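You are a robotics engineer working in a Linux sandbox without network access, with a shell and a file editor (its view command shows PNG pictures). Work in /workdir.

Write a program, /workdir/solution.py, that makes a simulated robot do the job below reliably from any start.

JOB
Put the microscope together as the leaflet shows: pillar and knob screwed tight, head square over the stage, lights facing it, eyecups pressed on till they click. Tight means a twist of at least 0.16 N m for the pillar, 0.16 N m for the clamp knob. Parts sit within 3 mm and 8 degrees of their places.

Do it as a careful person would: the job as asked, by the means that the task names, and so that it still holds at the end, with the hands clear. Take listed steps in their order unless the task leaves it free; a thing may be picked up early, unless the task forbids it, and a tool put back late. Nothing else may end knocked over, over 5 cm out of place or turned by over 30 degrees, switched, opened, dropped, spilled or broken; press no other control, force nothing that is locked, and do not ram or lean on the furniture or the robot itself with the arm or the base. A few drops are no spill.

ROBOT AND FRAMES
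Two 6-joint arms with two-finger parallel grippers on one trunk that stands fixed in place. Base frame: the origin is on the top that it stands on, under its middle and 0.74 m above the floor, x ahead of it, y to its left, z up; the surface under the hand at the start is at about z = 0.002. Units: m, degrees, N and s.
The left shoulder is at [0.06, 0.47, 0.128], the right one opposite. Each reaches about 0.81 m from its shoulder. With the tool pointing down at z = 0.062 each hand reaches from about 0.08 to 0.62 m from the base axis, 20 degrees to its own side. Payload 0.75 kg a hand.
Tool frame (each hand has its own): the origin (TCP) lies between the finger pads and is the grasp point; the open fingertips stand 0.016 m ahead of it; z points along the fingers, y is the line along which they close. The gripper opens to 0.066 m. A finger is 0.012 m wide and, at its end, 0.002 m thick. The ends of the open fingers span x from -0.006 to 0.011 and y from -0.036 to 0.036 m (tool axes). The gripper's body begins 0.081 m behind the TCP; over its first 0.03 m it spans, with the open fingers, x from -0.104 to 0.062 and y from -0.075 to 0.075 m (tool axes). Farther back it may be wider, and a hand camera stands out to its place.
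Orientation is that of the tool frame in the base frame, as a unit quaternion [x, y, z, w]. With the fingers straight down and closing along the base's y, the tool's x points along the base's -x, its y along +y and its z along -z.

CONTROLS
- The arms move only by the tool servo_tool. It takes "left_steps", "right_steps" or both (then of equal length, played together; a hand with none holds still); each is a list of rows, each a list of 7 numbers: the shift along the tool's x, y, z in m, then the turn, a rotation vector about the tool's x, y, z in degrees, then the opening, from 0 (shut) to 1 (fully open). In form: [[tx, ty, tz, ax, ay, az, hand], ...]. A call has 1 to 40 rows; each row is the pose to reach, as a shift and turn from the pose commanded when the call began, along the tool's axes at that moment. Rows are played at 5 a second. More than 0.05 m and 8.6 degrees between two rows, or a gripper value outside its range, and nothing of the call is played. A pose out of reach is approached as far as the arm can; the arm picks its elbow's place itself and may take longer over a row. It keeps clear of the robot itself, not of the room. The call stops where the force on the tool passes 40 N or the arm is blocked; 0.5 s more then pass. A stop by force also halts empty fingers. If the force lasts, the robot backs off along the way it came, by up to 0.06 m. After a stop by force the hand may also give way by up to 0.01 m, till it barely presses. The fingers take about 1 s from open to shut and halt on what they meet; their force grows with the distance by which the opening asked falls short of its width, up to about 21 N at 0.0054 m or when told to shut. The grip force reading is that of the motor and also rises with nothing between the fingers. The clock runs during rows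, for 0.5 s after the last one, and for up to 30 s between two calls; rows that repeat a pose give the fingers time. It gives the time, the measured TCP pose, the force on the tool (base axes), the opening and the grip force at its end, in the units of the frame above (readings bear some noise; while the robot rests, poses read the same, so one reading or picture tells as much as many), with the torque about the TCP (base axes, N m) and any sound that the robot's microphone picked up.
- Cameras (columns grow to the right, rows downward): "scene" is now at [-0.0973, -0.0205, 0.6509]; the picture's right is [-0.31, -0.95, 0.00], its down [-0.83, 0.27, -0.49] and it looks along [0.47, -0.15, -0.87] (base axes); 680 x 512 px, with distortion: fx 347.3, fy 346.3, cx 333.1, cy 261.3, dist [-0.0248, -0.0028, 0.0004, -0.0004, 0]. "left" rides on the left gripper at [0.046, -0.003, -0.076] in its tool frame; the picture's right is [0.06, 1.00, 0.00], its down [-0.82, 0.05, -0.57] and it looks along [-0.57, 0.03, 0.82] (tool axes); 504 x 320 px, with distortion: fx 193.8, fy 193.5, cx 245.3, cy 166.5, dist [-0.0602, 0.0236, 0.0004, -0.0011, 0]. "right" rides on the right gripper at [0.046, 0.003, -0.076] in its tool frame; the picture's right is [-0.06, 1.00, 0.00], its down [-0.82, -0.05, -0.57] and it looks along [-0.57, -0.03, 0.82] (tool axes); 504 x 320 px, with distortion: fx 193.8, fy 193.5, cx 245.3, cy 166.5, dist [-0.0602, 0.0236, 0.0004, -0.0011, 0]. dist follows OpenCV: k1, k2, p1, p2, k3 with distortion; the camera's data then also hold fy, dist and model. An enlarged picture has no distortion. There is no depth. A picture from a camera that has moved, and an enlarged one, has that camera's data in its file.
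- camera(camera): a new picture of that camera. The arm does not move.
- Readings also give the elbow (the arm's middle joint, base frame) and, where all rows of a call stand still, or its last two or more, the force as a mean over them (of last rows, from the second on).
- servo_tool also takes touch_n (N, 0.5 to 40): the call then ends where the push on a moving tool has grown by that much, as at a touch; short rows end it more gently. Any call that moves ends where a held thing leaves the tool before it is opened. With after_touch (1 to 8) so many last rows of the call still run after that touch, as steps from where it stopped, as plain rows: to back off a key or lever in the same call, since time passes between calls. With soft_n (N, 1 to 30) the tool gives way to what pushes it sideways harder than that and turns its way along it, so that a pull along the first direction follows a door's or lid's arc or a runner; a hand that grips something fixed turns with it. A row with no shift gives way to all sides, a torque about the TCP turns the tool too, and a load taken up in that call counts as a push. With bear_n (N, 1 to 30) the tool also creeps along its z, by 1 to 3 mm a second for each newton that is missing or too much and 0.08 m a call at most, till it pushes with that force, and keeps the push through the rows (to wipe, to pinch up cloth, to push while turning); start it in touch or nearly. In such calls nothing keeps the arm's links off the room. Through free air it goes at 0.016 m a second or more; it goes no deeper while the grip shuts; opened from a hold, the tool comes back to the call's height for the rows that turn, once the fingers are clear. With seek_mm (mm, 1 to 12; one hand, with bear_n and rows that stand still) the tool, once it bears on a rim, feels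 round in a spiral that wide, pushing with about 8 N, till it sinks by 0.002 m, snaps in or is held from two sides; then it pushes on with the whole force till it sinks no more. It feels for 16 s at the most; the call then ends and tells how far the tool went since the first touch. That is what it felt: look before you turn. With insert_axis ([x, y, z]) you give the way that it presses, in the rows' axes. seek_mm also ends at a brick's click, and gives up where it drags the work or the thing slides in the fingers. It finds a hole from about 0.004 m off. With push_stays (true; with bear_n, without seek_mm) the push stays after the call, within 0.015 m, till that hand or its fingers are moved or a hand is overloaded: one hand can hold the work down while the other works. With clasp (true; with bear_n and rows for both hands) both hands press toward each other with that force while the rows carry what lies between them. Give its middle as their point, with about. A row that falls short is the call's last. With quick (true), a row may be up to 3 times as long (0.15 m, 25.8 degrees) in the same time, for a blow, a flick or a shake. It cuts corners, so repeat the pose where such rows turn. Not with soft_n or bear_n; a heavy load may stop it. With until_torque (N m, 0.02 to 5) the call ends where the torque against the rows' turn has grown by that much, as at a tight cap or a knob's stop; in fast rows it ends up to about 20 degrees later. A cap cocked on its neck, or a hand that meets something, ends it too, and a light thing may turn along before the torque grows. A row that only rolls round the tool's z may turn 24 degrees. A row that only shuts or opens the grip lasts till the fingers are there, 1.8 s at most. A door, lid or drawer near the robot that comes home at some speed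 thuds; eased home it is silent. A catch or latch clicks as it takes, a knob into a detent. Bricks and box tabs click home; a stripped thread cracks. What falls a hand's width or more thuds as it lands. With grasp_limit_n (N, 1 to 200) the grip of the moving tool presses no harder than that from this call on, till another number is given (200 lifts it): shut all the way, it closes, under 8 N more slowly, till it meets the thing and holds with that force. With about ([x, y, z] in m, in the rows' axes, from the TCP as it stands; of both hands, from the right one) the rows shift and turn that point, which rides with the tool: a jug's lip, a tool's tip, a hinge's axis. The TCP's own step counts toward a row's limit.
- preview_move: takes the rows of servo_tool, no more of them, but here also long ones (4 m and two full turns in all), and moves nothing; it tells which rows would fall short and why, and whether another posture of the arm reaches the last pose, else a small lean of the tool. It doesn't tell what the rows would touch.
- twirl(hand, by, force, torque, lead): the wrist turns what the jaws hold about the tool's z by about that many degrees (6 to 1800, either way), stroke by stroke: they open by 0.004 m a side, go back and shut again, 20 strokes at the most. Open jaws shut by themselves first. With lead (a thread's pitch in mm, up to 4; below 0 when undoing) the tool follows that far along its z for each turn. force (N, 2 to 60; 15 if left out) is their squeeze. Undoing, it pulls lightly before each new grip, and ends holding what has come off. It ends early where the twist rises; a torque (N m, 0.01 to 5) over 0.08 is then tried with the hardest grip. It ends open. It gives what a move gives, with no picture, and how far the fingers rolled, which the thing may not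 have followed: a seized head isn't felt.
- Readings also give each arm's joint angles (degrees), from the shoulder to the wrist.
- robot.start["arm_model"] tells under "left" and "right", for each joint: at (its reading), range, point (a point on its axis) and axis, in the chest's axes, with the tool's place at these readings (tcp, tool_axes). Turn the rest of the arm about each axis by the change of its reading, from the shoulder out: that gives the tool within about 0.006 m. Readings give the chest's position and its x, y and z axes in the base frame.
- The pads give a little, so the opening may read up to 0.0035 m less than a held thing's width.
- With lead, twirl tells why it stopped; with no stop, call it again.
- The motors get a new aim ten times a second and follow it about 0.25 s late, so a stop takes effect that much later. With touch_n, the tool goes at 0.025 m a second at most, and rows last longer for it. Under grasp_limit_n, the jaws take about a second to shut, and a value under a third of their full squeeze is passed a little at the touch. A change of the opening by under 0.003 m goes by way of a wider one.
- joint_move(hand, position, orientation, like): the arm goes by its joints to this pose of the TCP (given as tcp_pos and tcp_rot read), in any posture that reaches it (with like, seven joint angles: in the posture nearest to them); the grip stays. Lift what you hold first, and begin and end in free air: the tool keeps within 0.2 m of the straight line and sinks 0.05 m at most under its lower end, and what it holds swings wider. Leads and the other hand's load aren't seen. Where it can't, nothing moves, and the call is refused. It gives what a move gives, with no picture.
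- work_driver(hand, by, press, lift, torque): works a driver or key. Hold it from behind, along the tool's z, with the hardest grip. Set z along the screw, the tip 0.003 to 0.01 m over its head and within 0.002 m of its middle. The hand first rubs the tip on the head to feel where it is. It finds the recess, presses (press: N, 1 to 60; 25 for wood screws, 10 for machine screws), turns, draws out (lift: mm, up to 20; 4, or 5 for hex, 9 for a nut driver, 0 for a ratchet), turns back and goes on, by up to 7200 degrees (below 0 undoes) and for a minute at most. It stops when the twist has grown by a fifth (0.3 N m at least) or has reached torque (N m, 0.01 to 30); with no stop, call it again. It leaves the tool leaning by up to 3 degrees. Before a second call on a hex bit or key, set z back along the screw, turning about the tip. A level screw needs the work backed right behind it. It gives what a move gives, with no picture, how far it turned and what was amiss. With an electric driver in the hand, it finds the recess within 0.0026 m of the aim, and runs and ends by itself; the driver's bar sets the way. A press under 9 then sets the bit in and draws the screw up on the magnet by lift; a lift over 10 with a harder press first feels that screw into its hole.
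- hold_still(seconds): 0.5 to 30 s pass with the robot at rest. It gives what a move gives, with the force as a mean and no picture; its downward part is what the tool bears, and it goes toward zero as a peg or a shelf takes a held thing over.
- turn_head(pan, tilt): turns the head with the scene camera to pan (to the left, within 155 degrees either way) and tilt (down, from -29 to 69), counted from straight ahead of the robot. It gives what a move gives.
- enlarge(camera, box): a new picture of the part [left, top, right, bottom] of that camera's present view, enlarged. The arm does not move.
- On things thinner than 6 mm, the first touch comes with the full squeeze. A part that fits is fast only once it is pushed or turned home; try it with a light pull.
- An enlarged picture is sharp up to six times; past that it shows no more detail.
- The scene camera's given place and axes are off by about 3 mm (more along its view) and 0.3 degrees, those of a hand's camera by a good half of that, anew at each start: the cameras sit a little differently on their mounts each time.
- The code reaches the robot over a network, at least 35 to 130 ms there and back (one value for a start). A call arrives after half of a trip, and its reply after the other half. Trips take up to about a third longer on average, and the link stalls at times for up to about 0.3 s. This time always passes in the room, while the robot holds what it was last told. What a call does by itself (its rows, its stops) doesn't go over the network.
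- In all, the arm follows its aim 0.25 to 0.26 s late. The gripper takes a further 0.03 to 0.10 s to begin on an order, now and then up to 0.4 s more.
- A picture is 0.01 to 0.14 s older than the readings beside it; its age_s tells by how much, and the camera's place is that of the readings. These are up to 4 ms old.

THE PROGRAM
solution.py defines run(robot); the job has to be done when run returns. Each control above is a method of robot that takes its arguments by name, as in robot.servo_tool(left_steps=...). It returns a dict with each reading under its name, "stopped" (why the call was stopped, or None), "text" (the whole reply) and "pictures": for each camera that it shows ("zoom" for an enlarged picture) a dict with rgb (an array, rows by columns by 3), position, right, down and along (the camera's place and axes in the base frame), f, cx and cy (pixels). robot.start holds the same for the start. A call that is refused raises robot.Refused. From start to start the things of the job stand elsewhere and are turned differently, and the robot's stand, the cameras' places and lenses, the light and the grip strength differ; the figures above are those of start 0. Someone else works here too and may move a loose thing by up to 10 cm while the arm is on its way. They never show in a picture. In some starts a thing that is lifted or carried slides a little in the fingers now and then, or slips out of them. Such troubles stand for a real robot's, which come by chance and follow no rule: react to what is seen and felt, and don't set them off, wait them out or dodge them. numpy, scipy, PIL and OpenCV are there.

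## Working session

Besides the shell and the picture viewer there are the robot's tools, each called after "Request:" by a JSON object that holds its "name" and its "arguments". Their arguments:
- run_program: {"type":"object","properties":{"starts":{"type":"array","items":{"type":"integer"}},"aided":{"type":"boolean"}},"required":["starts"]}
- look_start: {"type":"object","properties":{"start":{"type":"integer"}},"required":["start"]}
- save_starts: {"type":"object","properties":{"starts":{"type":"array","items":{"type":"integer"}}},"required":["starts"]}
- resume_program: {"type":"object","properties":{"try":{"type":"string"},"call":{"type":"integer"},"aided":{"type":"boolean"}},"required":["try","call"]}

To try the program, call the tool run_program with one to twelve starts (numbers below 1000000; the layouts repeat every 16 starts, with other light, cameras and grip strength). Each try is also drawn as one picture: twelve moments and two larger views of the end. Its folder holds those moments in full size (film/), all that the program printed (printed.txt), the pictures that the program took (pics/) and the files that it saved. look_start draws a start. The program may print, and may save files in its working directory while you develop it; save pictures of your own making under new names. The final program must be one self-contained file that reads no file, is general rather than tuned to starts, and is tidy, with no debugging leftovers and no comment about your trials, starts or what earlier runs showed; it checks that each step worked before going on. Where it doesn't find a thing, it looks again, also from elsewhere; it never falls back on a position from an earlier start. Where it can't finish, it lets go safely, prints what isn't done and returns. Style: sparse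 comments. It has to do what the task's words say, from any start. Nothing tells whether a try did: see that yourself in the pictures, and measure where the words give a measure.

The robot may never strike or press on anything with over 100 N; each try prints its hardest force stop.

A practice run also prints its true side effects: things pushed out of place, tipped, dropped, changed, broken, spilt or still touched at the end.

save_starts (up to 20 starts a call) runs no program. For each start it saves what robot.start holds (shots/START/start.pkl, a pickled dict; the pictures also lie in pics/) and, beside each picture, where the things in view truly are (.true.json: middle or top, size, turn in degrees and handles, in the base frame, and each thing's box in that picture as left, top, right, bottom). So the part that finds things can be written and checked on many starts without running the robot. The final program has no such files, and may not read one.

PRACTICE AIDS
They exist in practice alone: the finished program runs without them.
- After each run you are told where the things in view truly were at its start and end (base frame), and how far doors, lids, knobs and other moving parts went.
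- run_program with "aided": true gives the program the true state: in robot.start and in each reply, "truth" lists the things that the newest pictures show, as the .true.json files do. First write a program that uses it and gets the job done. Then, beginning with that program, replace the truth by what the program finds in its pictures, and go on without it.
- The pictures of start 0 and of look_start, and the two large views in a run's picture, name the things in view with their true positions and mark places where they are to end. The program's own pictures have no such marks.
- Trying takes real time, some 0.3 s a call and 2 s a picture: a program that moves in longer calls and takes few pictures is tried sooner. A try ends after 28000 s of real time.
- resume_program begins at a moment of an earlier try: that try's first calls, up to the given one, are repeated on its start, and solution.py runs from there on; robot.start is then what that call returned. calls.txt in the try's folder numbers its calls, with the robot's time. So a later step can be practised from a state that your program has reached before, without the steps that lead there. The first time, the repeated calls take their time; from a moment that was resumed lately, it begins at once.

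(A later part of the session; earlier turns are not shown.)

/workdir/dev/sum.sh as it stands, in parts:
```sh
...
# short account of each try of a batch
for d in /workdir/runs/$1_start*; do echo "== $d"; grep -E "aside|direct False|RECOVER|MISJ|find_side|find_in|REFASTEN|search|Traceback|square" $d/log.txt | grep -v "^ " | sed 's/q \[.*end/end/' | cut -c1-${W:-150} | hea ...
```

Request:
{"name": "run_program", "arguments": {"starts": [112,113,114,115,116,117,118,119,120,121,122,123]}}

```text
start 112: the program ran to its end; ended at 2778 s after 1125 calls; force stops 0; side effects: ms head is still touched; picture: runs/036_start112/film.png
truly, at the start (base frame, m): microscope base middle [0.345, -0.195, 0.019], turned -90.0 degrees; gooseneck light middle [0.256, -0.064, 0.011], turned 39.0 degrees; gooseneck light middle [0.307, -0.017, 0.015], turned 171.0 degrees; stage plate middle [0.093, -0.092, 0.004], turned 170.0 degrees; focus bracket middle [0.333, -0.456, 0.025], turned 123.0 degrees; microscope head middle [0.15, -0.322, 0.052], turned 162.0 degrees; eyepiece middle [0.456, -0.302, 0.022], turned 16.0 degrees; eyepiece middle [0.56, -0.412, 0.022], turned 26.0 degrees; pillar middle [0.299, -0.092, 0.076], turned -88.0 degrees; clamp knob middle [0.371, 0.036, 0.014], turned -83.0 degrees; eyecup middle [0.447, 0.042, 0.012], turned -33.0 degrees; eyecup middle [0.238, 0.095, 0.012], turned -125.0 degrees; keypad middle [0.308, 0.54, 0.015], turned -87.0 degrees; leaflet middle [0.631, 0.42, 0.135], turned -90.0 degrees; back cover middle [0.452, 0.34, 0.008], turned -2.0 degrees; earpiece middle [0.354, 0.311, 0.015], turned -90.0 degrees
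truly, at the end (base frame, m): microscope base middle [0.345, -0.197, 0.019], turned -91.0 degrees; gooseneck light middle [0.309, -0.241, 0.057], turned 90.0 degrees; gooseneck light middle [0.311, -0.151, 0.057], turned -91.0 degrees; stage plate middle [0.311, -0.196, 0.025], turned 85.0 degrees; focus bracket middle [0.352, -0.195, 0.141], turned -93.0 degrees; microscope head middle [0.079, -0.326, 0.053], turned 144.0 degrees; eyepiece middle [0.456, -0.302, 0.022], turned 16.0 degrees; eyepiece middle [0.56, -0.412, 0.022], turned 26.0 degrees; pillar middle [0.407, -0.198, 0.098], turned 151.0 degrees; clamp knob middle [0.407, -0.198, 0.176], turned -1.0 degrees; eyecup middle [0.447, 0.042, 0.012], turned -33.0 degrees; eyecup middle [0.238, 0.095, 0.012], turned -125.0 degrees; torch module middle [0.26, 0.313, 0.016], turned -90.0 degrees; black patch lead middle [0.336, -0.635, 0.003]; earpiece middle [0.354, 0.311, 0.015], turned -90.0 degrees; round loudspeaker middle [0.308, 0.269, 0.016], turned -90.0 degrees
Setback: injected drop.
Setback: injected drop.
Setback: the head is nowhere to be seen.
Setback: the head is nowhere to be seen.
Setback: the head is nowhere to be seen.
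Setback: the head is nowhere to be seen.
Setback: the head is nowhere to be seen.
Setback: the head is nowhere to be seen.
Setback: the head is nowhere to be seen.
Setback: the head is nowhere to be seen.
Setback: the head is nowhere to be seen.
Setback: the head is nowhere to be seen.
Setback: the head is nowhere to be seen.
Setback: the head is nowhere to be seen.
Setback: the head is nowhere to be seen.
Not fitted: head, eyepiece, eyepiece, eyecup, eyecup.

start 113: the program ran to its end; ended at 1130 s after 715 calls; force stops 0; side effects: none; picture: runs/036_start113/film.png
truly, at the start (base frame, m): microscope base middle [0.297, -0.187, 0.019], turned 91.0 degrees; gooseneck light middle [0.348, -0.005, 0.009], turned 14.0 degrees; gooseneck light middle [0.308, 0.096, 0.008], turned 72.0 degrees; stage plate middle [0.097, -0.048, 0.004], turned 169.0 degrees; focus bracket middle [0.447, -0.479, 0.025], turned -55.0 degrees; microscope head middle [0.214, -0.362, 0.054], turned -3.0 degrees; eyepiece middle [0.453, -0.154, 0.022], turned -67.0 degrees; eyepiece middle [0.41, -0.298, 0.022], turned -154.0 degrees; pillar middle [0.086, -0.066, 0.082], turned -10.0 degrees; clamp knob middle [0.385, 0.044, 0.014], turned -95.0 degrees; eyecup middle [0.456, -0.369, 0.012], turned 153.0 degrees; eyecup middle [0.446, 0.037, 0.012], turned 147.0 degrees; peg rack middle [0.353, -0.055, 0.013], turned -91.0 degrees; phone camera middle [0.354, 0.175, 0.016], turned -90.0 degrees; earphone jack middle [0.308, 0.175, 0.016], turned -90.0 degrees; sim card middle [0.26, 0.187, 0.013], turned -90.0 degrees
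truly, at the end (base frame, m): microscope base middle [0.297, -0.187, 0.019], turned 91.0 degrees; gooseneck light middle [0.348, -0.005, 0.009], turned 14.0 degrees; gooseneck light middle [0.308, 0.096, 0.008], turned 72.0 degrees; stage plate middle [0.291, -0.159, 0.027], turned -173.0 degrees; focus bracket middle [0.447, -0.479, 0.025], turned -55.0 degrees; microscope head middle [0.214, -0.362, 0.054], turned -3.0 degrees; eyepiece middle [0.453, -0.154, 0.022], turned -67.0 degrees; eyepiece middle [0.41, -0.298, 0.022], turned -154.0 degrees; pillar middle [0.099, -0.252, 0.074], turned -11.0 degrees; clamp knob middle [0.385, 0.044, 0.014], turned -95.0 degrees; eyecup middle [0.456, -0.369, 0.012], turned 153.0 degrees; eyecup middle [0.446, 0.037, 0.012], turned 147.0 degrees; keypad middle [0.308, 0.54, 0.015], turned -87.0 degrees; black patch lead middle [0.336, -0.635, 0.003]; torch module middle [0.26, 0.313, 0.016], turned -90.0 degrees; earpiece middle [0.354, 0.311, 0.015], turned -90.0 degrees
Setback: the plate is not where it was.
Setback: injected drop.
Setback: the plate is nowhere to be seen.
Setback: the plate is nowhere to be seen.
Setback: the plate is nowhere to be seen.
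Setback: the plate is nowhere to be seen.
Setback: the plate is nowhere to be seen.
Setback: the plate is nowhere to be seen.
Setback: the plate is nowhere to be seen.
Setback: the plate is nowhere to be seen.
Setback: the plate is nowhere to be seen.
Setback: the plate is nowhere to be seen.
Setback: the plate is nowhere to be seen.
Setback: the plate is nowhere to be seen.
Setback: the plate is nowhere to be seen.
Not fitted: plate, light, light, pillar, bracket, knob, head, eyepiece, eyepiece, eyecup, eyecup.

start 114: the program ran to its end; ended at 1352 s after 917 calls; force stops 0; side effects: none; picture: runs/036_start114/film.png
truly, at the start (base frame, m): microscope base middle [0.252, -0.19, 0.019], turned -88.0 degrees; gooseneck light middle [0.39, 0.076, 0.009], turned 50.0 degrees; gooseneck light middle [0.49, 0.093, 0.009], turned -2.0 degrees; stage plate middle [0.253, 0.077, 0.006], turned -7.0 degrees; focus bracket middle [0.297, -0.471, 0.025], turned 73.0 degrees; microscope head middle [0.33, -0.36, 0.054], turned 20.0 degrees; eyepiece middle [0.415, -0.03, 0.022], turned 61.0 degrees; eyepiece middle [0.226, -0.362, 0.022], turned 126.0 degrees; pillar middle [0.347, 0.141, 0.076], turned 72.0 degrees; clamp knob middle [0.079, -0.234, 0.012], turned 140.0 degrees; eyecup middle [0.357, -0.075, 0.012], turned -84.0 degrees; eyecup middle [0.078, -0.164, 0.01], turned 20.0 degrees; leaflet middle [0.531, 0.42, 0.135], turned -90.0 degrees; back cover middle [0.352, 0.34, 0.008], turned -2.0 degrees; leaflet middle [0.518, -0.287, 0.135], turned -89.0 degrees; black banana plug middle [0.359, -0.613, 0.005], turned -90.0 degrees
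truly, at the end (base frame, m): microscope base middle [0.255, -0.19, 0.019], turned -88.0 degrees; gooseneck light middle [0.219, -0.146, 0.057], turned -88.0 degrees; gooseneck light middle [0.222, -0.236, 0.057], turned 95.0 degrees; stage plate middle [0.221, -0.191, 0.025], turned -22.0 degrees; focus bracket middle [0.262, -0.19, 0.141], turned -87.0 degrees; microscope head middle [0.22, -0.192, 0.159], turned 92.0 degrees; eyepiece middle [0.22, -0.223, 0.211], turned 145.0 degrees; eyepiece middle [0.218, -0.161, 0.211], turned 107.0 degrees; pillar middle [0.317, -0.187, 0.098], turned -137.0 degrees; clamp knob middle [0.317, -0.187, 0.176], turned -82.0 degrees; eyecup middle [0.218, -0.161, 0.234], turned -93.0 degrees; eyecup middle [0.22, -0.223, 0.234], turned 44.0 degrees; keypad middle [0.208, 0.54, 0.015], turned -87.0 degrees; black patch lead middle [0.236, -0.635, 0.003]; earpiece middle [0.254, 0.311, 0.015], turned -90.0 degrees; black banana plug middle [0.359, -0.613, 0.005], turned -90.0 degrees
Setback: injected drop.
Setback: the pillar has slipped.
Setback: the rows must be a list of 1 to 40 entries.
Setback: the rows must be a list of 1 to 40 entries.
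Setback: the head is not where it was.
Setback: injected drop.
The microscope is put together.

start 115: the program ran to its end; ended at 1251 s after 796 calls; force stops 0; side effects: none; picture: runs/036_start115/film.png
truly, at the start (base frame, m): microscope base middle [0.345, -0.174, 0.019], turned -92.0 degrees; gooseneck light middle [0.219, -0.364, 0.008], turned 165.0 degrees; gooseneck light middle [0.429, -0.028, 0.009], turned 99.0 degrees; stage plate middle [0.181, 0.063, 0.005], turned -176.0 degrees; focus bracket middle [0.429, -0.439, 0.025], turned -22.0 degrees; microscope head middle [0.314, -0.31, 0.054], turned -1.0 degrees; eyepiece middle [0.468, -0.317, 0.022], turned 40.0 degrees; eyepiece middle [0.404, -0.308, 0.022], turned -171.0 degrees; pillar middle [0.191, -0.194, 0.074], turned 172.0 degrees; clamp knob middle [0.501, -0.057, 0.014], turned 179.0 degrees; eyecup middle [0.49, -0.199, 0.012], turned -54.0 degrees; eyecup middle [0.433, 0.04, 0.012], turned 5.0 degrees; peg rack middle [0.335, -0.045, 0.013], turned -90.0 degrees; earphone jack middle [0.308, 0.175, 0.016], turned -90.0 degrees; phone camera middle [0.354, 0.175, 0.016], turned -90.0 degrees; sim card middle [0.26, 0.187, 0.013], turned -90.0 degrees
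truly, at the end (base frame, m): microscope base middle [0.345, -0.175, 0.019], turned -93.0 degrees; gooseneck light middle [0.312, -0.128, 0.057], turned -93.0 degrees; gooseneck light middle [0.308, -0.218, 0.057], turned 87.0 degrees; stage plate middle [0.311, -0.174, 0.025], turned -105.0 degrees; focus bracket middle [0.351, -0.176, 0.141], turned -92.0 degrees; microscope head middle [0.31, -0.174, 0.159], turned 88.0 degrees; eyepiece middle [0.31, -0.143, 0.211], turned -23.0 degrees; eyepiece middle [0.307, -0.205, 0.211], turned 141.0 degrees; pillar middle [0.407, -0.178, 0.098], turned -79.0 degrees; clamp knob middle [0.407, -0.178, 0.176], turned -4.0 degrees; eyecup middle [0.307, -0.205, 0.234], turned 35.0 degrees; eyecup middle [0.31, -0.143, 0.234], turned -156.0 degrees; keypad middle [0.308, 0.54, 0.015], turned -87.0 degrees; torch module middle [0.26, 0.313, 0.016], turned -90.0 degrees; black patch lead middle [0.336, -0.635, 0.003]; display middle [0.308, 0.62, 0.015], turned -94.0 degrees
Setback: injected drop.
Setback: injected drop.
The microscope is put together.

start 116: the program ran to its end; ended at 1323 s after 845 calls; force stops 0; side effects: none; picture: runs/036_start116/film.png
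truly, at the start (base frame, m): microscope base middle [0.216, -0.178, 0.018], turned -100.0 degrees; gooseneck light middle [0.415, -0.124, 0.01], turned -17.0 degrees; gooseneck light middle [0.198, -0.039, 0.008], turned -135.0 degrees; stage plate middle [0.378, -0.188, 0.006], turned 159.0 degrees; focus bracket middle [0.256, -0.45, 0.025], turned 131.0 degrees; microscope head middle [0.462, -0.332, 0.054], turned -131.0 degrees; eyepiece middle [0.183, -0.298, 0.02], turned 175.0 degrees; eyepiece middle [0.487, -0.458, 0.022], turned 96.0 degrees; pillar middle [0.493, -0.139, 0.076], turned -168.0 degrees; clamp knob middle [0.327, 0.038, 0.014], turned -30.0 degrees; eyecup middle [0.432, 0.112, 0.012], turned -119.0 degrees; eyecup middle [0.374, -0.11, 0.012], turned 0.0 degrees; keypad middle [0.308, 0.54, 0.015], turned -87.0 degrees; back cover middle [0.452, 0.34, 0.008], turned -2.0 degrees; leaflet middle [0.631, 0.42, 0.135], turned -90.0 degrees; earpiece middle [0.354, 0.311, 0.015], turned -90.0 degrees
truly, at the end (base frame, m): microscope base middle [0.217, -0.181, 0.018], turned -102.0 degrees; gooseneck light middle [0.173, -0.219, 0.055], turned 78.0 degrees; gooseneck light middle [0.191, -0.13, 0.055], turned -103.0 degrees; stage plate middle [0.182, -0.174, 0.024], turned -104.0 degrees; focus bracket middle [0.221, -0.182, 0.14], turned -101.0 degrees; microscope head middle [0.18, -0.174, 0.158], turned 77.0 degrees; eyepiece middle [0.171, -0.205, 0.21], turned -139.0 degrees; eyepiece middle [0.671, -0.563, 0.015], turned 163.0 degrees; clamp knob middle [0.275, -0.193, 0.176], turned 140.0 degrees; eyecup middle [0.432, 0.112, 0.012], turned -119.0 degrees; eyecup middle [0.374, -0.11, 0.012], turned 0.0 degrees; keypad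 middle [0.308, 0.54, 0.015], turned -87.0 degrees; black patch lead middle [0.336, -0.635, 0.003]; torch module middle [0.26, 0.313, 0.016], turned -90.0 degrees; earpiece middle [0.354, 0.311, 0.015], turned -90.0 degrees; round loudspeaker middle [0.308, 0.269, 0.016], turned -90.0 degrees
Setback: injected drop.
Setback: injected drop.
Setback: the head is not where it was.
Setback: the eyepiece cannot be taken.
Setback: the eyepiece cannot be taken.
Setback: the eyepiece cannot be taken.
Setback: the eyepiece cannot be taken.
Setback: the eyepiece cannot be taken.
Setback: the eyepiece cannot be taken.
Setback: the eyepiece cannot be taken.
Setback: the eyepiece cannot be taken.
Setback: the eyepiece cannot be taken.
Setback: the eyepiece cannot be taken.
Setback: the eyepiece cannot be taken.
Setback: the eyepiece cannot be taken.
Not fitted: eyepiece, eyecup, eyecup.

start 117: the program ran to its end; ended at 619 s after 334 calls; force stops 0; side effects: none; picture: runs/036_start117/film.png
truly, at the start (base frame, m): microscope base middle [0.176, -0.2, 0.018], turned 79.0 degrees; gooseneck light middle [0.329, -0.092, 0.014], turned 122.0 degrees; gooseneck light middle [0.232, -0.07, 0.02], turned 76.0 degrees; stage plate middle [0.395, 0.047, 0.006], turned 66.0 degrees; focus bracket middle [0.397, -0.434, 0.025], turned 91.0 degrees; microscope head middle [0.37, -0.55, 0.052], turned -1.0 degrees; eyepiece middle [0.252, -0.34, 0.022], turned -149.0 degrees; eyepiece middle [0.352, -0.207, 0.022], turned -37.0 degrees; pillar middle [0.307, -0.365, 0.076], turned -14.0 degrees; clamp knob middle [0.298, 0.1, 0.014], turned 68.0 degrees; eyecup middle [0.216, 0.095, 0.011], turned -43.0 degrees; eyecup middle [0.461, -0.338, 0.012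], turned -107.0 degrees; keypad middle [0.308, 0.54, 0.015], turned -87.0 degrees; back cover middle [0.452, 0.34, 0.008], turned -2.0 degrees; leaflet middle [0.631, 0.42, 0.135], turned -90.0 degrees; earpiece middle [0.354, 0.311, 0.015], turned -90.0 degrees
truly, at the end (base frame, m): microscope base middle [0.176, -0.2, 0.018], turned 79.0 degrees; gooseneck light middle [0.219, -0.162, 0.056], turned -98.0 degrees; gooseneck light middle [0.232, -0.07, 0.02], turned 76.0 degrees; stage plate middle [0.21, -0.207, 0.025], turned 106.0 degrees; focus bracket middle [0.397, -0.434, 0.025], turned 91.0 degrees; microscope head middle [0.37, -0.55, 0.052], turned -1.0 degrees; eyepiece middle [0.252, -0.34, 0.022], turned -149.0 degrees; eyepiece middle [0.352, -0.207, 0.022], turned -37.0 degrees; pillar middle [0.307, -0.365, 0.076], turned -14.0 degrees; clamp knob middle [0.298, 0.1, 0.014], turned 68.0 degrees; eyecup middle [0.216, 0.095, 0.011], turned -43.0 degrees; eyecup middle [0.461, -0.338, 0.012], turned -107.0 degrees; keypad middle [0.308, 0.54, 0.015], turned -87.0 degrees; black patch lead middle [0.336, -0.635, 0.003]; torch module middle [0.26, 0.313, 0.016], turned -90.0 degrees; earpiece middle [0.354, 0.311, 0.015], turned -90.0 degrees
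Setback: injected drop.
Setback: there is no place to turn the light.
Setback: there is no place to turn the light.
Setback: there is no place to turn the light.
Setback: there is no place to turn the light.
Setback: there is no place to turn the light.
Setback: there is no place to turn the light.
Setback: there is no place to turn the light.
Setback: there is no place to turn the light.
Setback: there is no place to turn the light.
Setback: there is no place to turn the light.
Setback: there is no place to turn the light.
Setback: there is no place to turn the light.
Setback: there is no place to turn the light.
Setback: there is no place to turn the light.
Not fitted: light, pillar, bracket, knob, head, eyepiece, eyepiece, eyecup, eyecup.

start 118: the program ran to its end; ended at 1202 s after 801 calls; force stops 0; side effects: none; picture: runs/036_start118/film.png
truly, at the start (base frame, m): microscope base middle [0.203, -0.191, 0.018], turned -101.0 degrees; gooseneck light middle [0.393, -0.046, 0.02], turned 158.0 degrees; gooseneck light middle [0.265, 0.021, 0.009], turned 109.0 degrees; stage plate middle [0.155, -0.035, 0.004], turned 26.0 degrees; focus bracket middle [0.245, -0.376, 0.025], turned -109.0 degrees; microscope head middle [0.404, -0.3, 0.054], turned 1.0 degrees; eyepiece middle [0.487, -0.078, 0.022], turned -29.0 degrees; eyepiece middle [0.463, -0.422, 0.022], turned 24.0 degrees; pillar middle [0.463, 0.189, 0.017], turned -177.0 degrees; clamp knob middle [0.278, 0.096, 0.014], turned -51.0 degrees; eyecup middle [0.391, 0.075, 0.012], turned -163.0 degrees; eyecup middle [0.392, -0.121, 0.012], turned 6.0 degrees; peg rack middle [0.336, -0.041, 0.013], turned -88.0 degrees; earphone jack middle [0.308, 0.175, 0.016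], turned -90.0 degrees; phone camera middle [0.354, 0.175, 0.016], turned -90.0 degrees; sim card middle [0.26, 0.187, 0.013], turned -90.0 degrees
truly, at the end (base frame, m): microscope base middle [0.203, -0.192, 0.018], turned -102.0 degrees; gooseneck light middle [0.159, -0.23, 0.055], turned 79.0 degrees; gooseneck light middle [0.177, -0.14, 0.055], turned -102.0 degrees; stage plate middle [0.169, -0.185, 0.024], turned 15.0 degrees; focus bracket middle [0.208, -0.193, 0.14], turned -102.0 degrees; microscope head middle [0.166, -0.185, 0.158], turned 79.0 degrees; eyepiece middle [0.17, -0.154, 0.21], turned 83.0 degrees; eyepiece middle [0.158, -0.215, 0.21], turned 63.0 degrees; clamp knob middle [0.261, -0.204, 0.176], turned 111.0 degrees; eyecup middle [0.17, -0.154, 0.233], turned -143.0 degrees; eyecup middle [0.158, -0.215, 0.233], turned -54.0 degrees; black patch lead middle [0.336, -0.635, 0.003]; torch module middle [0.26, 0.313, 0.016], turned -90.0 degrees; earpiece middle [0.354, 0.311, 0.015], turned -90.0 degrees; round loudspeaker middle [0.308, 0.269, 0.016], turned -90.0 degrees; ribbed parts mat middle [0.308, 0.62, 0.008], turned -90.0 degrees
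Setback: injected drop.
Setback: injected drop.
The microscope is put together.

start 119: the program ran to its end; ended at 1291 s after 851 calls; force stops 0; side effects: none; picture: runs/036_start119/film.png
truly, at the start (base frame, m): microscope base middle [0.345, -0.195, 0.019], turned -90.0 degrees; gooseneck light middle [0.311, 0.098, 0.013], turned 177.0 degrees; gooseneck light middle [0.245, 0.191, 0.01], turned 38.0 degrees; stage plate middle [0.281, 0.099, 0.006], turned -105.0 degrees; focus bracket middle [0.386, -0.459, 0.025], turned 96.0 degrees; microscope head middle [0.301, -0.349, 0.054], turned -141.0 degrees; eyepiece middle [0.405, 0.034, 0.022], turned 10.0 degrees; eyepiece middle [0.491, -0.231, 0.022], turned -103.0 degrees; pillar middle [0.428, -0.085, 0.076], turned -117.0 degrees; clamp knob middle [0.135, 0.076, 0.012], turned 171.0 degrees; eyecup middle [0.466, -0.002, 0.012], turned -15.0 degrees; eyecup middle [0.395, 0.109, 0.011], turned 41.0 degrees; earphone jack middle [0.315, 0.206, 0.016], turned -93.0 degrees; phone camera middle [0.361, 0.204, 0.016], turned -93.0 degrees; sim card middle [0.268, 0.221, 0.013], turned -93.0 degrees; vibration motor middle [0.318, 0.25, 0.015], turned -93.0 degrees
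truly, at the end (base frame, m): microscope base middle [0.345, -0.195, 0.019], turned -90.0 degrees; gooseneck light middle [0.31, -0.149, 0.057], turned -90.0 degrees; gooseneck light middle [0.309, -0.241, 0.057], turned 93.0 degrees; stage plate middle [0.31, -0.195, 0.025], turned 56.0 degrees; focus bracket middle [0.351, -0.195, 0.141], turned -90.0 degrees; microscope head middle [0.309, -0.195, 0.159], turned -91.0 degrees; eyepiece middle [0.307, -0.227, 0.211], turned -162.0 degrees; eyepiece middle [0.309, -0.165, 0.212], turned -39.0 degrees; pillar middle [0.407, -0.196, 0.098], turned 46.0 degrees; clamp knob middle [0.407, -0.196, 0.176], turned -38.0 degrees; eyecup middle [0.307, -0.227, 0.234], turned -69.0 degrees; eyecup middle [0.309, -0.165, 0.234], turned 25.0 degrees; torch module middle [0.276, 0.348, 0.016], turned -93.0 degrees; black patch lead middle [0.336, -0.635, 0.003]; earpiece middle [0.37, 0.342, 0.015], turned -93.0 degrees; round loudspeaker middle [0.322, 0.302, 0.016], turned -93.0 degrees
Setback: the right arm was stopped: stopped in row 9 (right hand): the held thing left the tool; the commanded pose is now the measured one.
Setback: the eyecup is not where it was.
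Setback: injected drop.
Setback: the base is not where it was.
The microscope is put together.

start 120: the program ran to its end; ended at 1618 s after 1089 calls; force stops 0; side effects: none; picture: runs/036_start120/film.png
truly, at the start (base frame, m): microscope base middle [0.295, -0.168, 0.019], turned 91.0 degrees; gooseneck light middle [0.483, -0.142, 0.009], turned -88.0 degrees; gooseneck light middle [0.169, 0.108, 0.007], turned 165.0 degrees; stage plate middle [0.322, 0.062, 0.006], turned -180.0 degrees; focus bracket middle [0.24, -0.337, 0.025], turned -79.0 degrees; microscope head middle [0.433, -0.312, 0.054], turned -5.0 degrees; eyepiece middle [0.424, -0.382, 0.022], turned 112.0 degrees; eyepiece middle [0.396, -0.479, 0.022], turned 2.0 degrees; pillar middle [0.235, 0.123, 0.017], turned -31.0 degrees; clamp knob middle [0.446, 0.014, 0.014], turned 63.0 degrees; eyecup middle [0.443, 0.123, 0.012], turned 8.0 degrees; eyecup middle [0.438, -0.194, 0.012], turned -143.0 degrees; peg rack middle [0.251, -0.039, 0.013], turned -97.0 degrees; phone camera middle [0.354, 0.176, 0.016], turned -90.0 degrees; sim card middle [0.252, 0.196, 0.011], turned -73.0 degrees; earphone jack middle [0.307, 0.209, 0.009], turned -48.0 degrees
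truly, at the end (base frame, m): microscope base middle [0.29, -0.166, 0.019], turned 93.0 degrees; gooseneck light middle [0.323, -0.119, 0.057], turned -87.0 degrees; stage plate middle [0.325, -0.164, 0.025], turned -116.0 degrees; focus bracket middle [0.284, -0.166, 0.141], turned 94.0 degrees; microscope head middle [0.325, -0.163, 0.159], turned 93.0 degrees; eyepiece middle [0.325, -0.133, 0.211], turned 149.0 degrees; eyepiece middle [0.328, -0.194, 0.211], turned 18.0 degrees; pillar middle [0.229, -0.17, 0.098], turned 178.0 degrees; clamp knob middle [0.229, -0.17, 0.176], turned -130.0 degrees; eyecup middle [0.328, -0.194, 0.234], turned 47.0 degrees; eyecup middle [0.325, -0.133, 0.234], turned -14.0 degrees; keypad middle [0.308, 0.54, 0.015], turned -87.0 degrees; torch module middle [0.26, 0.315, 0.016], turned -90.0 degrees; black patch lead middle [0.336, -0.635, 0.003]; earpiece middle [0.354, 0.312, 0.015], turned -90.0 degrees; round loudspeaker middle [0.308, 0.27, 0.016], turned -90.0 degrees
Setback: the plate does not sit right.
Setback: the plate cannot be taken.
Setback: the left arm was stopped: stopped in row 9 (left hand): the held thing left the tool; the commanded pose is now the measured one.
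Setback: injected drop.
Setback: injected drop.
Setback: the bracket is not where it was.
Setback: row 1 steps farther than a row can; nothing moved.
Setback: the eyecup sits badly in the fingers.
The microscope is put together.

start 121: the program ran to its end; ended at 1242 s after 736 calls; force stops 0; side effects: none; picture: runs/036_start121/film.png
truly, at the start (base frame, m): microscope base middle [0.31, -0.181, 0.019], turned -100.0 degrees; gooseneck light middle [0.216, 0.007, 0.009], turned -58.0 degrees; gooseneck light middle [0.5, -0.018, 0.01], turned -14.0 degrees; stage plate middle [0.131, 0.005, 0.004], turned -110.0 degrees; focus bracket middle [0.381, -0.435, 0.025], turned 75.0 degrees; microscope head middle [0.172, -0.342, 0.052], turned -20.0 degrees; eyepiece middle [0.22, -0.431, 0.022], turned -146.0 degrees; eyepiece middle [0.275, -0.34, 0.022], turned 31.0 degrees; pillar middle [0.458, 0.046, 0.076], turned 157.0 degrees; clamp knob middle [0.339, 0.044, 0.014], turned 161.0 degrees; eyecup middle [0.337, -0.307, 0.012], turned -101.0 degrees; eyecup middle [0.476, -0.304, 0.012], turned -156.0 degrees; peg rack middle [0.299, -0.052, 0.013], turned -91.0 degrees; earphone jack middle [0.308, 0.175, 0.016], turned -90.0 degrees; phone camera middle [0.354, 0.175, 0.016], turned -90.0 degrees; sim card middle [0.26, 0.187, 0.013], turned -90.0 degrees
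truly, at the end (base frame, m): microscope base middle [0.311, -0.184, 0.019], turned -102.0 degrees; gooseneck light middle [0.286, -0.132, 0.057], turned -103.0 degrees; gooseneck light middle [0.267, -0.221, 0.057], turned 78.0 degrees; stage plate middle [0.277, -0.177, 0.025], turned -115.0 degrees; focus bracket middle [0.275, -0.266, 0.038], turned -104.0 degrees; microscope head middle [0.114, -0.124, 0.052], turned 30.0 degrees; eyepiece middle [0.155, 0.099, 0.02], turned -169.0 degrees; eyepiece middle [0.381, -0.478, 0.017], turned -3.0 degrees; pillar middle [0.371, -0.197, 0.098], turned -82.0 degrees; clamp knob middle [0.339, 0.044, 0.014], turned 161.0 degrees; eyecup middle [0.093, -0.245, 0.01], turned -114.0 degrees; eyecup middle [0.476, -0.304, 0.012], turned -156.0 degrees; keypad middle [0.308, 0.54, 0.015], turned -87.0 degrees; black patch lead middle [0.336, -0.635, 0.003]; torch module middle [0.26, 0.313, 0.016], turned -90.0 degrees; earpiece middle [0.354, 0.311, 0.015], turned -90.0 degrees
Setback: the light is not where it was.
Setback: injected drop.
Setback: the bracket is not where it was.
Setback: the bracket is not where it was.
Setback: injected drop.
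Setback: the eyepiece is not where it was.
Setback: there is no place to turn the bracket.
Setback: there is no place to turn the bracket.
Setback: there is no place to turn the bracket.
Setback: there is no place to turn the bracket.
Setback: there is no place to turn the bracket.
Setback: there is no place to turn the bracket.
Setback: there is no place to turn the bracket.
Setback: there is no place to turn the bracket.
Setback: there is no place to turn the bracket.
Not fitted: bracket, knob, head, eyepiece, eyepiece, eyecup, eyecup.

start 122: the program ran to its end; ended at 743 s after 368 calls; force stops 0; side effects: none; picture: runs/036_start122/film.png
truly, at the start (base frame, m): microscope base middle [0.345, -0.195, 0.019], turned -90.0 degrees; gooseneck light middle [0.259, -0.106, 0.017], turned -106.0 degrees; gooseneck light middle [0.482, 0.005, 0.009], turned -120.0 degrees; stage plate middle [0.132, 0.021, 0.004], turned 66.0 degrees; focus bracket middle [0.341, -0.486, 0.025], turned 88.0 degrees; microscope head middle [0.315, -0.37, 0.054], turned 178.0 degrees; eyepiece middle [0.432, -0.314, 0.022], turned -7.0 degrees; eyepiece middle [0.443, -0.415, 0.022], turned 133.0 degrees; pillar middle [0.184, -0.143, 0.074], turned -46.0 degrees; clamp knob middle [0.197, 0.107, 0.012], turned 163.0 degrees; eyecup middle [0.425, 0.051, 0.012], turned -129.0 degrees; eyecup middle [0.256, 0.024, 0.012], turned -74.0 degrees; peg rack middle [0.35, -0.056, 0.013], turned -96.0 degrees; earphone jack middle [0.308, 0.175, 0.016], turned -90.0 degrees; sim card middle [0.26, 0.187, 0.013], turned -90.0 degrees; vibration motor middle [0.308, 0.219, 0.015], turned -90.0 degrees
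truly, at the end (base frame, m): microscope base middle [0.345, -0.195, 0.019], turned -90.0 degrees; gooseneck light middle [0.259, -0.106, 0.017], turned -106.0 degrees; gooseneck light middle [0.31, -0.15, 0.057], turned -88.0 degrees; stage plate middle [0.31, -0.195, 0.025], turned 42.0 degrees; focus bracket middle [0.341, -0.486, 0.025], turned 88.0 degrees; microscope head middle [0.315, -0.37, 0.054], turned 178.0 degrees; eyepiece middle [0.432, -0.314, 0.022], turned -7.0 degrees; eyepiece middle [0.443, -0.415, 0.022], turned 133.0 degrees; pillar middle [0.108, -0.219, 0.074], turned -68.0 degrees; clamp knob middle [0.197, 0.107, 0.012], turned 163.0 degrees; eyecup middle [0.425, 0.051, 0.012], turned -129.0 degrees; eyecup middle [0.169, -0.299, 0.01], turned -127.0 degrees; keypad middle [0.308, 0.54, 0.015], turned -87.0 degrees; torch module middle [0.26, 0.313, 0.016], turned -90.0 degrees; microphone middle [0.308, 0.315, 0.014], turned -90.0 degrees; earpiece middle [0.354, 0.311, 0.015], turned -90.0 degrees
Setback: injected drop.
Setback: there is no place to turn the light.
Setback: there is no place to turn the light.
Setback: there is no place to turn the light.
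Setback: there is no place to turn the light.
Setback: there is no place to turn the light.
Setback: there is no place to turn the light.
Setback: there is no place to turn the light.
Setback: there is no place to turn the light.
Setback: there is no place to turn the light.
Setback: there is no place to turn the light.
Setback: there is no place to turn the light.
Setback: there is no place to turn the light.
Setback: there is no place to turn the light.
Setback: there is no place to turn the light.
Not fitted: light, pillar, bracket, knob, head, eyepiece, eyepiece, eyecup, eyecup.

start 123: the program ran to its end; ended at 1429 s after 919 calls; force stops 0; side effects: none; picture: runs/036_start123/film.png
truly, at the start (base frame, m): microscope base middle [0.35, -0.192, 0.019], turned -91.0 degrees; gooseneck light middle [0.465, 0.11, 0.009], turned 117.0 degrees; gooseneck light middle [0.159, 0.021, 0.008], turned 113.0 degrees; stage plate middle [0.14, 0.045, 0.004], turned -26.0 degrees; focus bracket middle [0.339, -0.513, 0.025], turned -160.0 degrees; microscope head middle [0.199, -0.35, 0.053], turned 164.0 degrees; eyepiece middle [0.491, -0.13, 0.022], turned 118.0 degrees; eyepiece middle [0.292, -0.324, 0.022], turned -132.0 degrees; pillar middle [0.28, 0.06, 0.076], turned -161.0 degrees; clamp knob middle [0.349, 0.044, 0.014], turned -135.0 degrees; eyecup middle [0.365, -0.331, 0.012], turned 27.0 degrees; eyecup middle [0.475, -0.026, 0.012], turned 84.0 degrees; phone camera middle [0.354, 0.175, 0.016], turned -90.0 degrees; earphone jack middle [0.308, 0.175, 0.016], turned -90.0 degrees; peg rack middle [0.335, -0.045, 0.013], turned -90.0 degrees; sim card middle [0.26, 0.187, 0.013], turned -90.0 degrees
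truly, at the end (base frame, m): microscope base middle [0.35, -0.194, 0.019], turned -92.0 degrees; gooseneck light middle [0.313, -0.238, 0.057], turned 88.0 degrees; gooseneck light middle [0.317, -0.147, 0.057], turned -93.0 degrees; stage plate middle [0.315, -0.192, 0.025], turned 12.0 degrees; focus bracket middle [0.356, -0.194, 0.141], turned -92.0 degrees; microscope head middle [0.314, -0.194, 0.159], turned -94.0 degrees; eyepiece middle [0.315, -0.163, 0.211], turned -15.0 degrees; eyepiece middle [0.311, -0.225, 0.211], turned -19.0 degrees; pillar middle [0.412, -0.196, 0.098], turned -58.0 degrees; clamp knob middle [0.412, -0.196, 0.176], turned -6.0 degrees; eyecup middle [0.315, -0.163, 0.234], turned 149.0 degrees; eyecup middle [0.311, -0.225, 0.234], turned 20.0 degrees; black patch lead middle [0.336, -0.635, 0.003]; torch module middle [0.26, 0.313, 0.016], turned -90.0 degrees; earpiece middle [0.354, 0.311, 0.015], turned -90.0 degrees; round loudspeaker middle [0.308, 0.269, 0.016], turned -90.0 degrees
Setback: the light has slipped.
Setback: injected drop.
Setback: the eyepiece is not where it was.
Setback: injected drop.
Setback: the eyepiece is not where it was.
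The microscope is put together.
```

```bash
cd /workdir; for s in 112 113 114 116 117; do echo "== $s"; grep -E "INJECT|aside|direct False|RECOVER|MISJ|find_lie|find_slip|REFASTEN|Traceback|DRAG|ESCAPE" runs/036_start$s/log.txt | grep -v "^ " | sed 's/q \[.*end/end/' | cut -c1-170 | head -14; done
```

```text
== 112
[62 86s] aside light at [302.7 -16.1  14.7] up [-0.56, 0.83, 0.02] none 
[62 86s] aside light at [253.4 -63.6   9.9] up [0.15, 0.99, -0.03] none 
[62 86s] aside light at [302.7 -16.1  14.7] up [-0.56, 0.83, 0.02] left lean -60 depth 2.5 open 25 end [ 94.7 124.4   8.7] up [-0.55, 0.81, 0.19] cpu 6
[100 144s]   find_lie turned light 33 up [-0.04, 1.0, 0.02] lowest -1.6
[100 144s] plan light at [117.8  97.9   6.5] cost 6.91 direct False right lean -52.5 depth 2.5 open 32 end [ 308.1 -248.5   23.8] cpu 17
[172 269s] aside light at [253.4 -63.6   9.9] up [0.15, 0.99, -0.03] none 
[172 269s] aside light at [253.4 -63.6   9.9] up [0.15, 0.99, -0.03] right lean -120 depth 2.5 open 26 end [  65.  -183.5   12.7] up [0.15, 0.99, -0.09] cpu 9
[204 327s] plan light at [ 100.3 -181.8    6.5] cost 7.66 direct False right lean -60.0 depth 2.5 open 32 end [ 307.7 -248.1   23.9] cpu 13
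[287 455s] INJECT drop pillar [ 357.2 -139.   162.4] lowest 88
[289 458s] RECOVER Trouble('injected drop') carry:2482 < hover:1836 < insert:2107 < fill:2240 < assemble:2290
[426 646s] plan knob at [366.8  37.1  12.6] cost 2.37 direct False right lean -15.0 depth 10.0 open 49 end [ 460. -420.    2.] cpu 7
[562 848s] INJECT drop head [ 239.3 -246.   208.8] lowest 157
[564 851s] RECOVER Trouble('injected drop') carry:2482 < hover:1836 < insert:2107 < fill:2240 < assemble:2290
[608 1000s] RECOVER Trouble('the head is nowhere to be seen') search:1612 < fill:2227 < assemble:2290
== 113
[15 9s] aside pillar at [ 87.9 -71.1  75. ] up [0.0, -0.01, 1.0] right lean 7.5 depth 13.0 open 46 end [ 100. -260.    2.] up [-0.0, 0.0, 1.0] cpu 5
[36 63s]   find_slip pillar False [0. 0. 0.] [0. 0. 0.]
[55 90s] RECOVER Lost('the plate is not where it was') look:1704 < look:2382 < approach:1805 < pick:1816 < fill:2234 < assemble:2290
[84 125s] INJECT drop plate [ 289.1 -163.    64.7] lowest 60
[86 128s] RECOVER Trouble('injected drop') carry:2482 < hover:1836 < insert:2107 < fill:2240 < assemble:2290
[138 195s] RECOVER Trouble('the plate is nowhere to be seen') search:1612 < fill:2227 < assemble:2290
[186 278s] RECOVER Trouble('the plate is nowhere to be seen') search:1612 < fill:2227 < assemble:2290
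[234 350s] RECOVER Trouble('the plate is nowhere to be seen') search:1612 < fill:2227 < assemble:2290
[282 426s] RECOVER Trouble('the plate is nowhere to be seen') search:1612 < fill:2227 < assemble:2290
[330 502s] RECOVER Trouble('the plate is nowhere to be seen') search:1612 < fill:2227 < assemble:2290
[378 579s] RECOVER Trouble('the plate is nowhere to be seen') search:1612 < fill:2227 < assemble:2290
[426 650s] RECOVER Trouble('the plate is nowhere to be seen') search:1612 < fill:2227 < assemble:2290
[474 724s] RECOVER Trouble('the plate is nowhere to be seen') search:1612 < fill:2227 < assemble:2290
[522 801s] RECOVER Trouble('the plate is nowhere to be seen') search:1612 < fill:2227 < assemble:2290
== 114
[57 79s] plan light at [395.1  79.8   7.7] cost 6.14 direct False left lean -90.0 depth 7.0 open 32 end [200.2  95.1   7. ] cpu 13
[149 208s] plan light at [493.9  96.2   7.2] cost 6.43 direct False left lean -75.0 depth 4.5 open 32 end [178.9  88.2   9.2] cpu 15
[247 355s] plan pillar at [352.1 144.2  74.9] cost 2.88 direct False left lean -7.5 depth 13.0 open 46 end [240.  20.   2.] cpu 3
[263 389s] INJECT drop pillar [287.4  68.5  96. ] lowest 22
[265 392s] RECOVER Trouble('injected drop') carry:2482 < hover:1836 < set_down:1882 < fill:2239 < assemble:2290
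[282 404s] aside pillar at [268.6 451.9 289.6] up [-0.12, -0.01, 0.99] left lean -7.5 depth 13.0 open 46  -> [-72.6  19.2  92.1  -0.5  61.9  17.7] end [200.  40.   2.] up
[288 415s]   find_slip pillar True [ 1.6 -0.3 12.7] [ 0.  -0.6 -0. ]
[346 508s]   find_slip pillar True [ 1.5  0.6 18.5] [-0.6  2.1  0.1]
[347 523s] RECOVER Trouble('the pillar has slipped') follow:1000 < glide:1034 < glide:2440 < settle:1043 < hover:1840 < insert:2107 < fill:2240 < assemble:2290
[367 542s] ==== REFASTEN pillar
[431 628s] RECOVER Refused('the rows must be a list of 1 to 40 entries') _answer:53 < call:67 < call:2339 < servo:931 < roll:976 < stroke:2034 < screw:2072 < fasten:2128 
[450 645s] ==== REFASTEN pillar
[472 691s] RECOVER Refused('the rows must be a list of 1 to 40 entries') _answer:53 < call:67 < call:2339 < servo:931 < roll:976 < stroke:2034 < screw:2072 < fasten:2128 
[491 708s] ==== REFASTEN pillar
== 116
[69 109s] INJECT drop light [ 192.4 -125.3  113.8] lowest 80
[71 113s] RECOVER Trouble('injected drop') carry:2482 < hover:1836 < insert:2107 < fill:2240 < assemble:2290
[91 145s] plan light at [ 152.9 -141.7   30.7] cost 11.71 direct False right lean -97.5 depth 2.5 open 32 end [ 389.  -406.8   17.2] cpu 15
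[125 207s]   find_lie turned light 30 up [-0.05, 1.0, -0.01] lowest 0.1
[179 291s] plan light at [ 416.7 -121.7    7.5] cost 13.43 direct False right lean -127.5 depth 2.5 open 32 end [ 362.7 -395.1    9.1] cpu 31
[485 767s] INJECT drop head [ 469.7 -329.1  105.7] lowest 54
[487 770s] RECOVER Trouble('injected drop') carry:2482 < hover:1836 < insert:2107 < fill:2240 < assemble:2290
[507 814s] aside head at [ 457.4 -434.4   28.1] up [-0.01, 1.0, -0.0] right lean 45 depth 8.0 open 46 end [ 340. -420.    2.] up [-0.0, 0.0, 1.0] cpu 4
[527 840s]   find_slip head True [37.7 -0.2 18.7] [ 0.3 24.4 -0.2]
[534 855s] RECOVER Lost('the head is not where it was') look:1704 < look:2382 < set_down:1892 < fill:2239 < assemble:2290
[635 1008s] aside eyepiece at [ 673.7 -562.3   13.2] up [0.98, 0.17, 0.0] none 
[635 1008s] aside eyepiece at [ 673.7 -562.3   13.2] up [0.98, 0.17, 0.0] none 
[635 1008s] DRAG [ 673.7 -562.3   13.2]
[635 1008s] RECOVER Lost('the eyepiece cannot be taken') drag:1907 < fill:2233 < assemble:2290
== 117
[79 109s] INJECT drop light [ 287.2 -156.6   78.7] lowest 53
[81 113s] RECOVER Trouble('injected drop') carry:2482 < hover:1836 < insert:2107 < fill:2240 < assemble:2290
[98 125s] aside light at [230.9 -72.5  19.7] up [-0.04, 1.0, -0.01] none 
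[151 222s] aside light at [230.9 -72.5  19.7] up [-0.04, 1.0, -0.01] none cpu 3
[151 222s] aside light at [230.9 -72.5  19.7] up [-0.04, 1.0, -0.01] none cpu 17
[151 222s] RECOVER Trouble('there is no place to turn the light') choose:2202 < fill:2228 < assemble:2290
[166 260s] aside light at [230.9 -72.5  19.7] up [-0.04, 1.0, -0.01] none cpu 3
[166 260s] aside light at [230.9 -72.5  19.7] up [-0.04, 1.0, -0.01] none cpu 15
[166 260s] RECOVER Trouble('there is no place to turn the light') choose:2202 < fill:2228 < assemble:2290
[180 290s] aside light at [230.9 -72.5  19.7] up [-0.04, 1.0, -0.01] none cpu 4
[180 290s] aside light at [230.9 -72.5  19.7] up [-0.04, 1.0, -0.01] none cpu 12
[180 290s] RECOVER Trouble('there is no place to turn the light') choose:2202 < fill:2228 < assemble:2290
[194 319s] aside light at [230.9 -72.5  19.7] up [-0.04, 1.0, -0.01] none 
[194 319s] aside light at [230.9 -72.5  19.7] up [-0.04, 1.0, -0.01] none cpu 12
```

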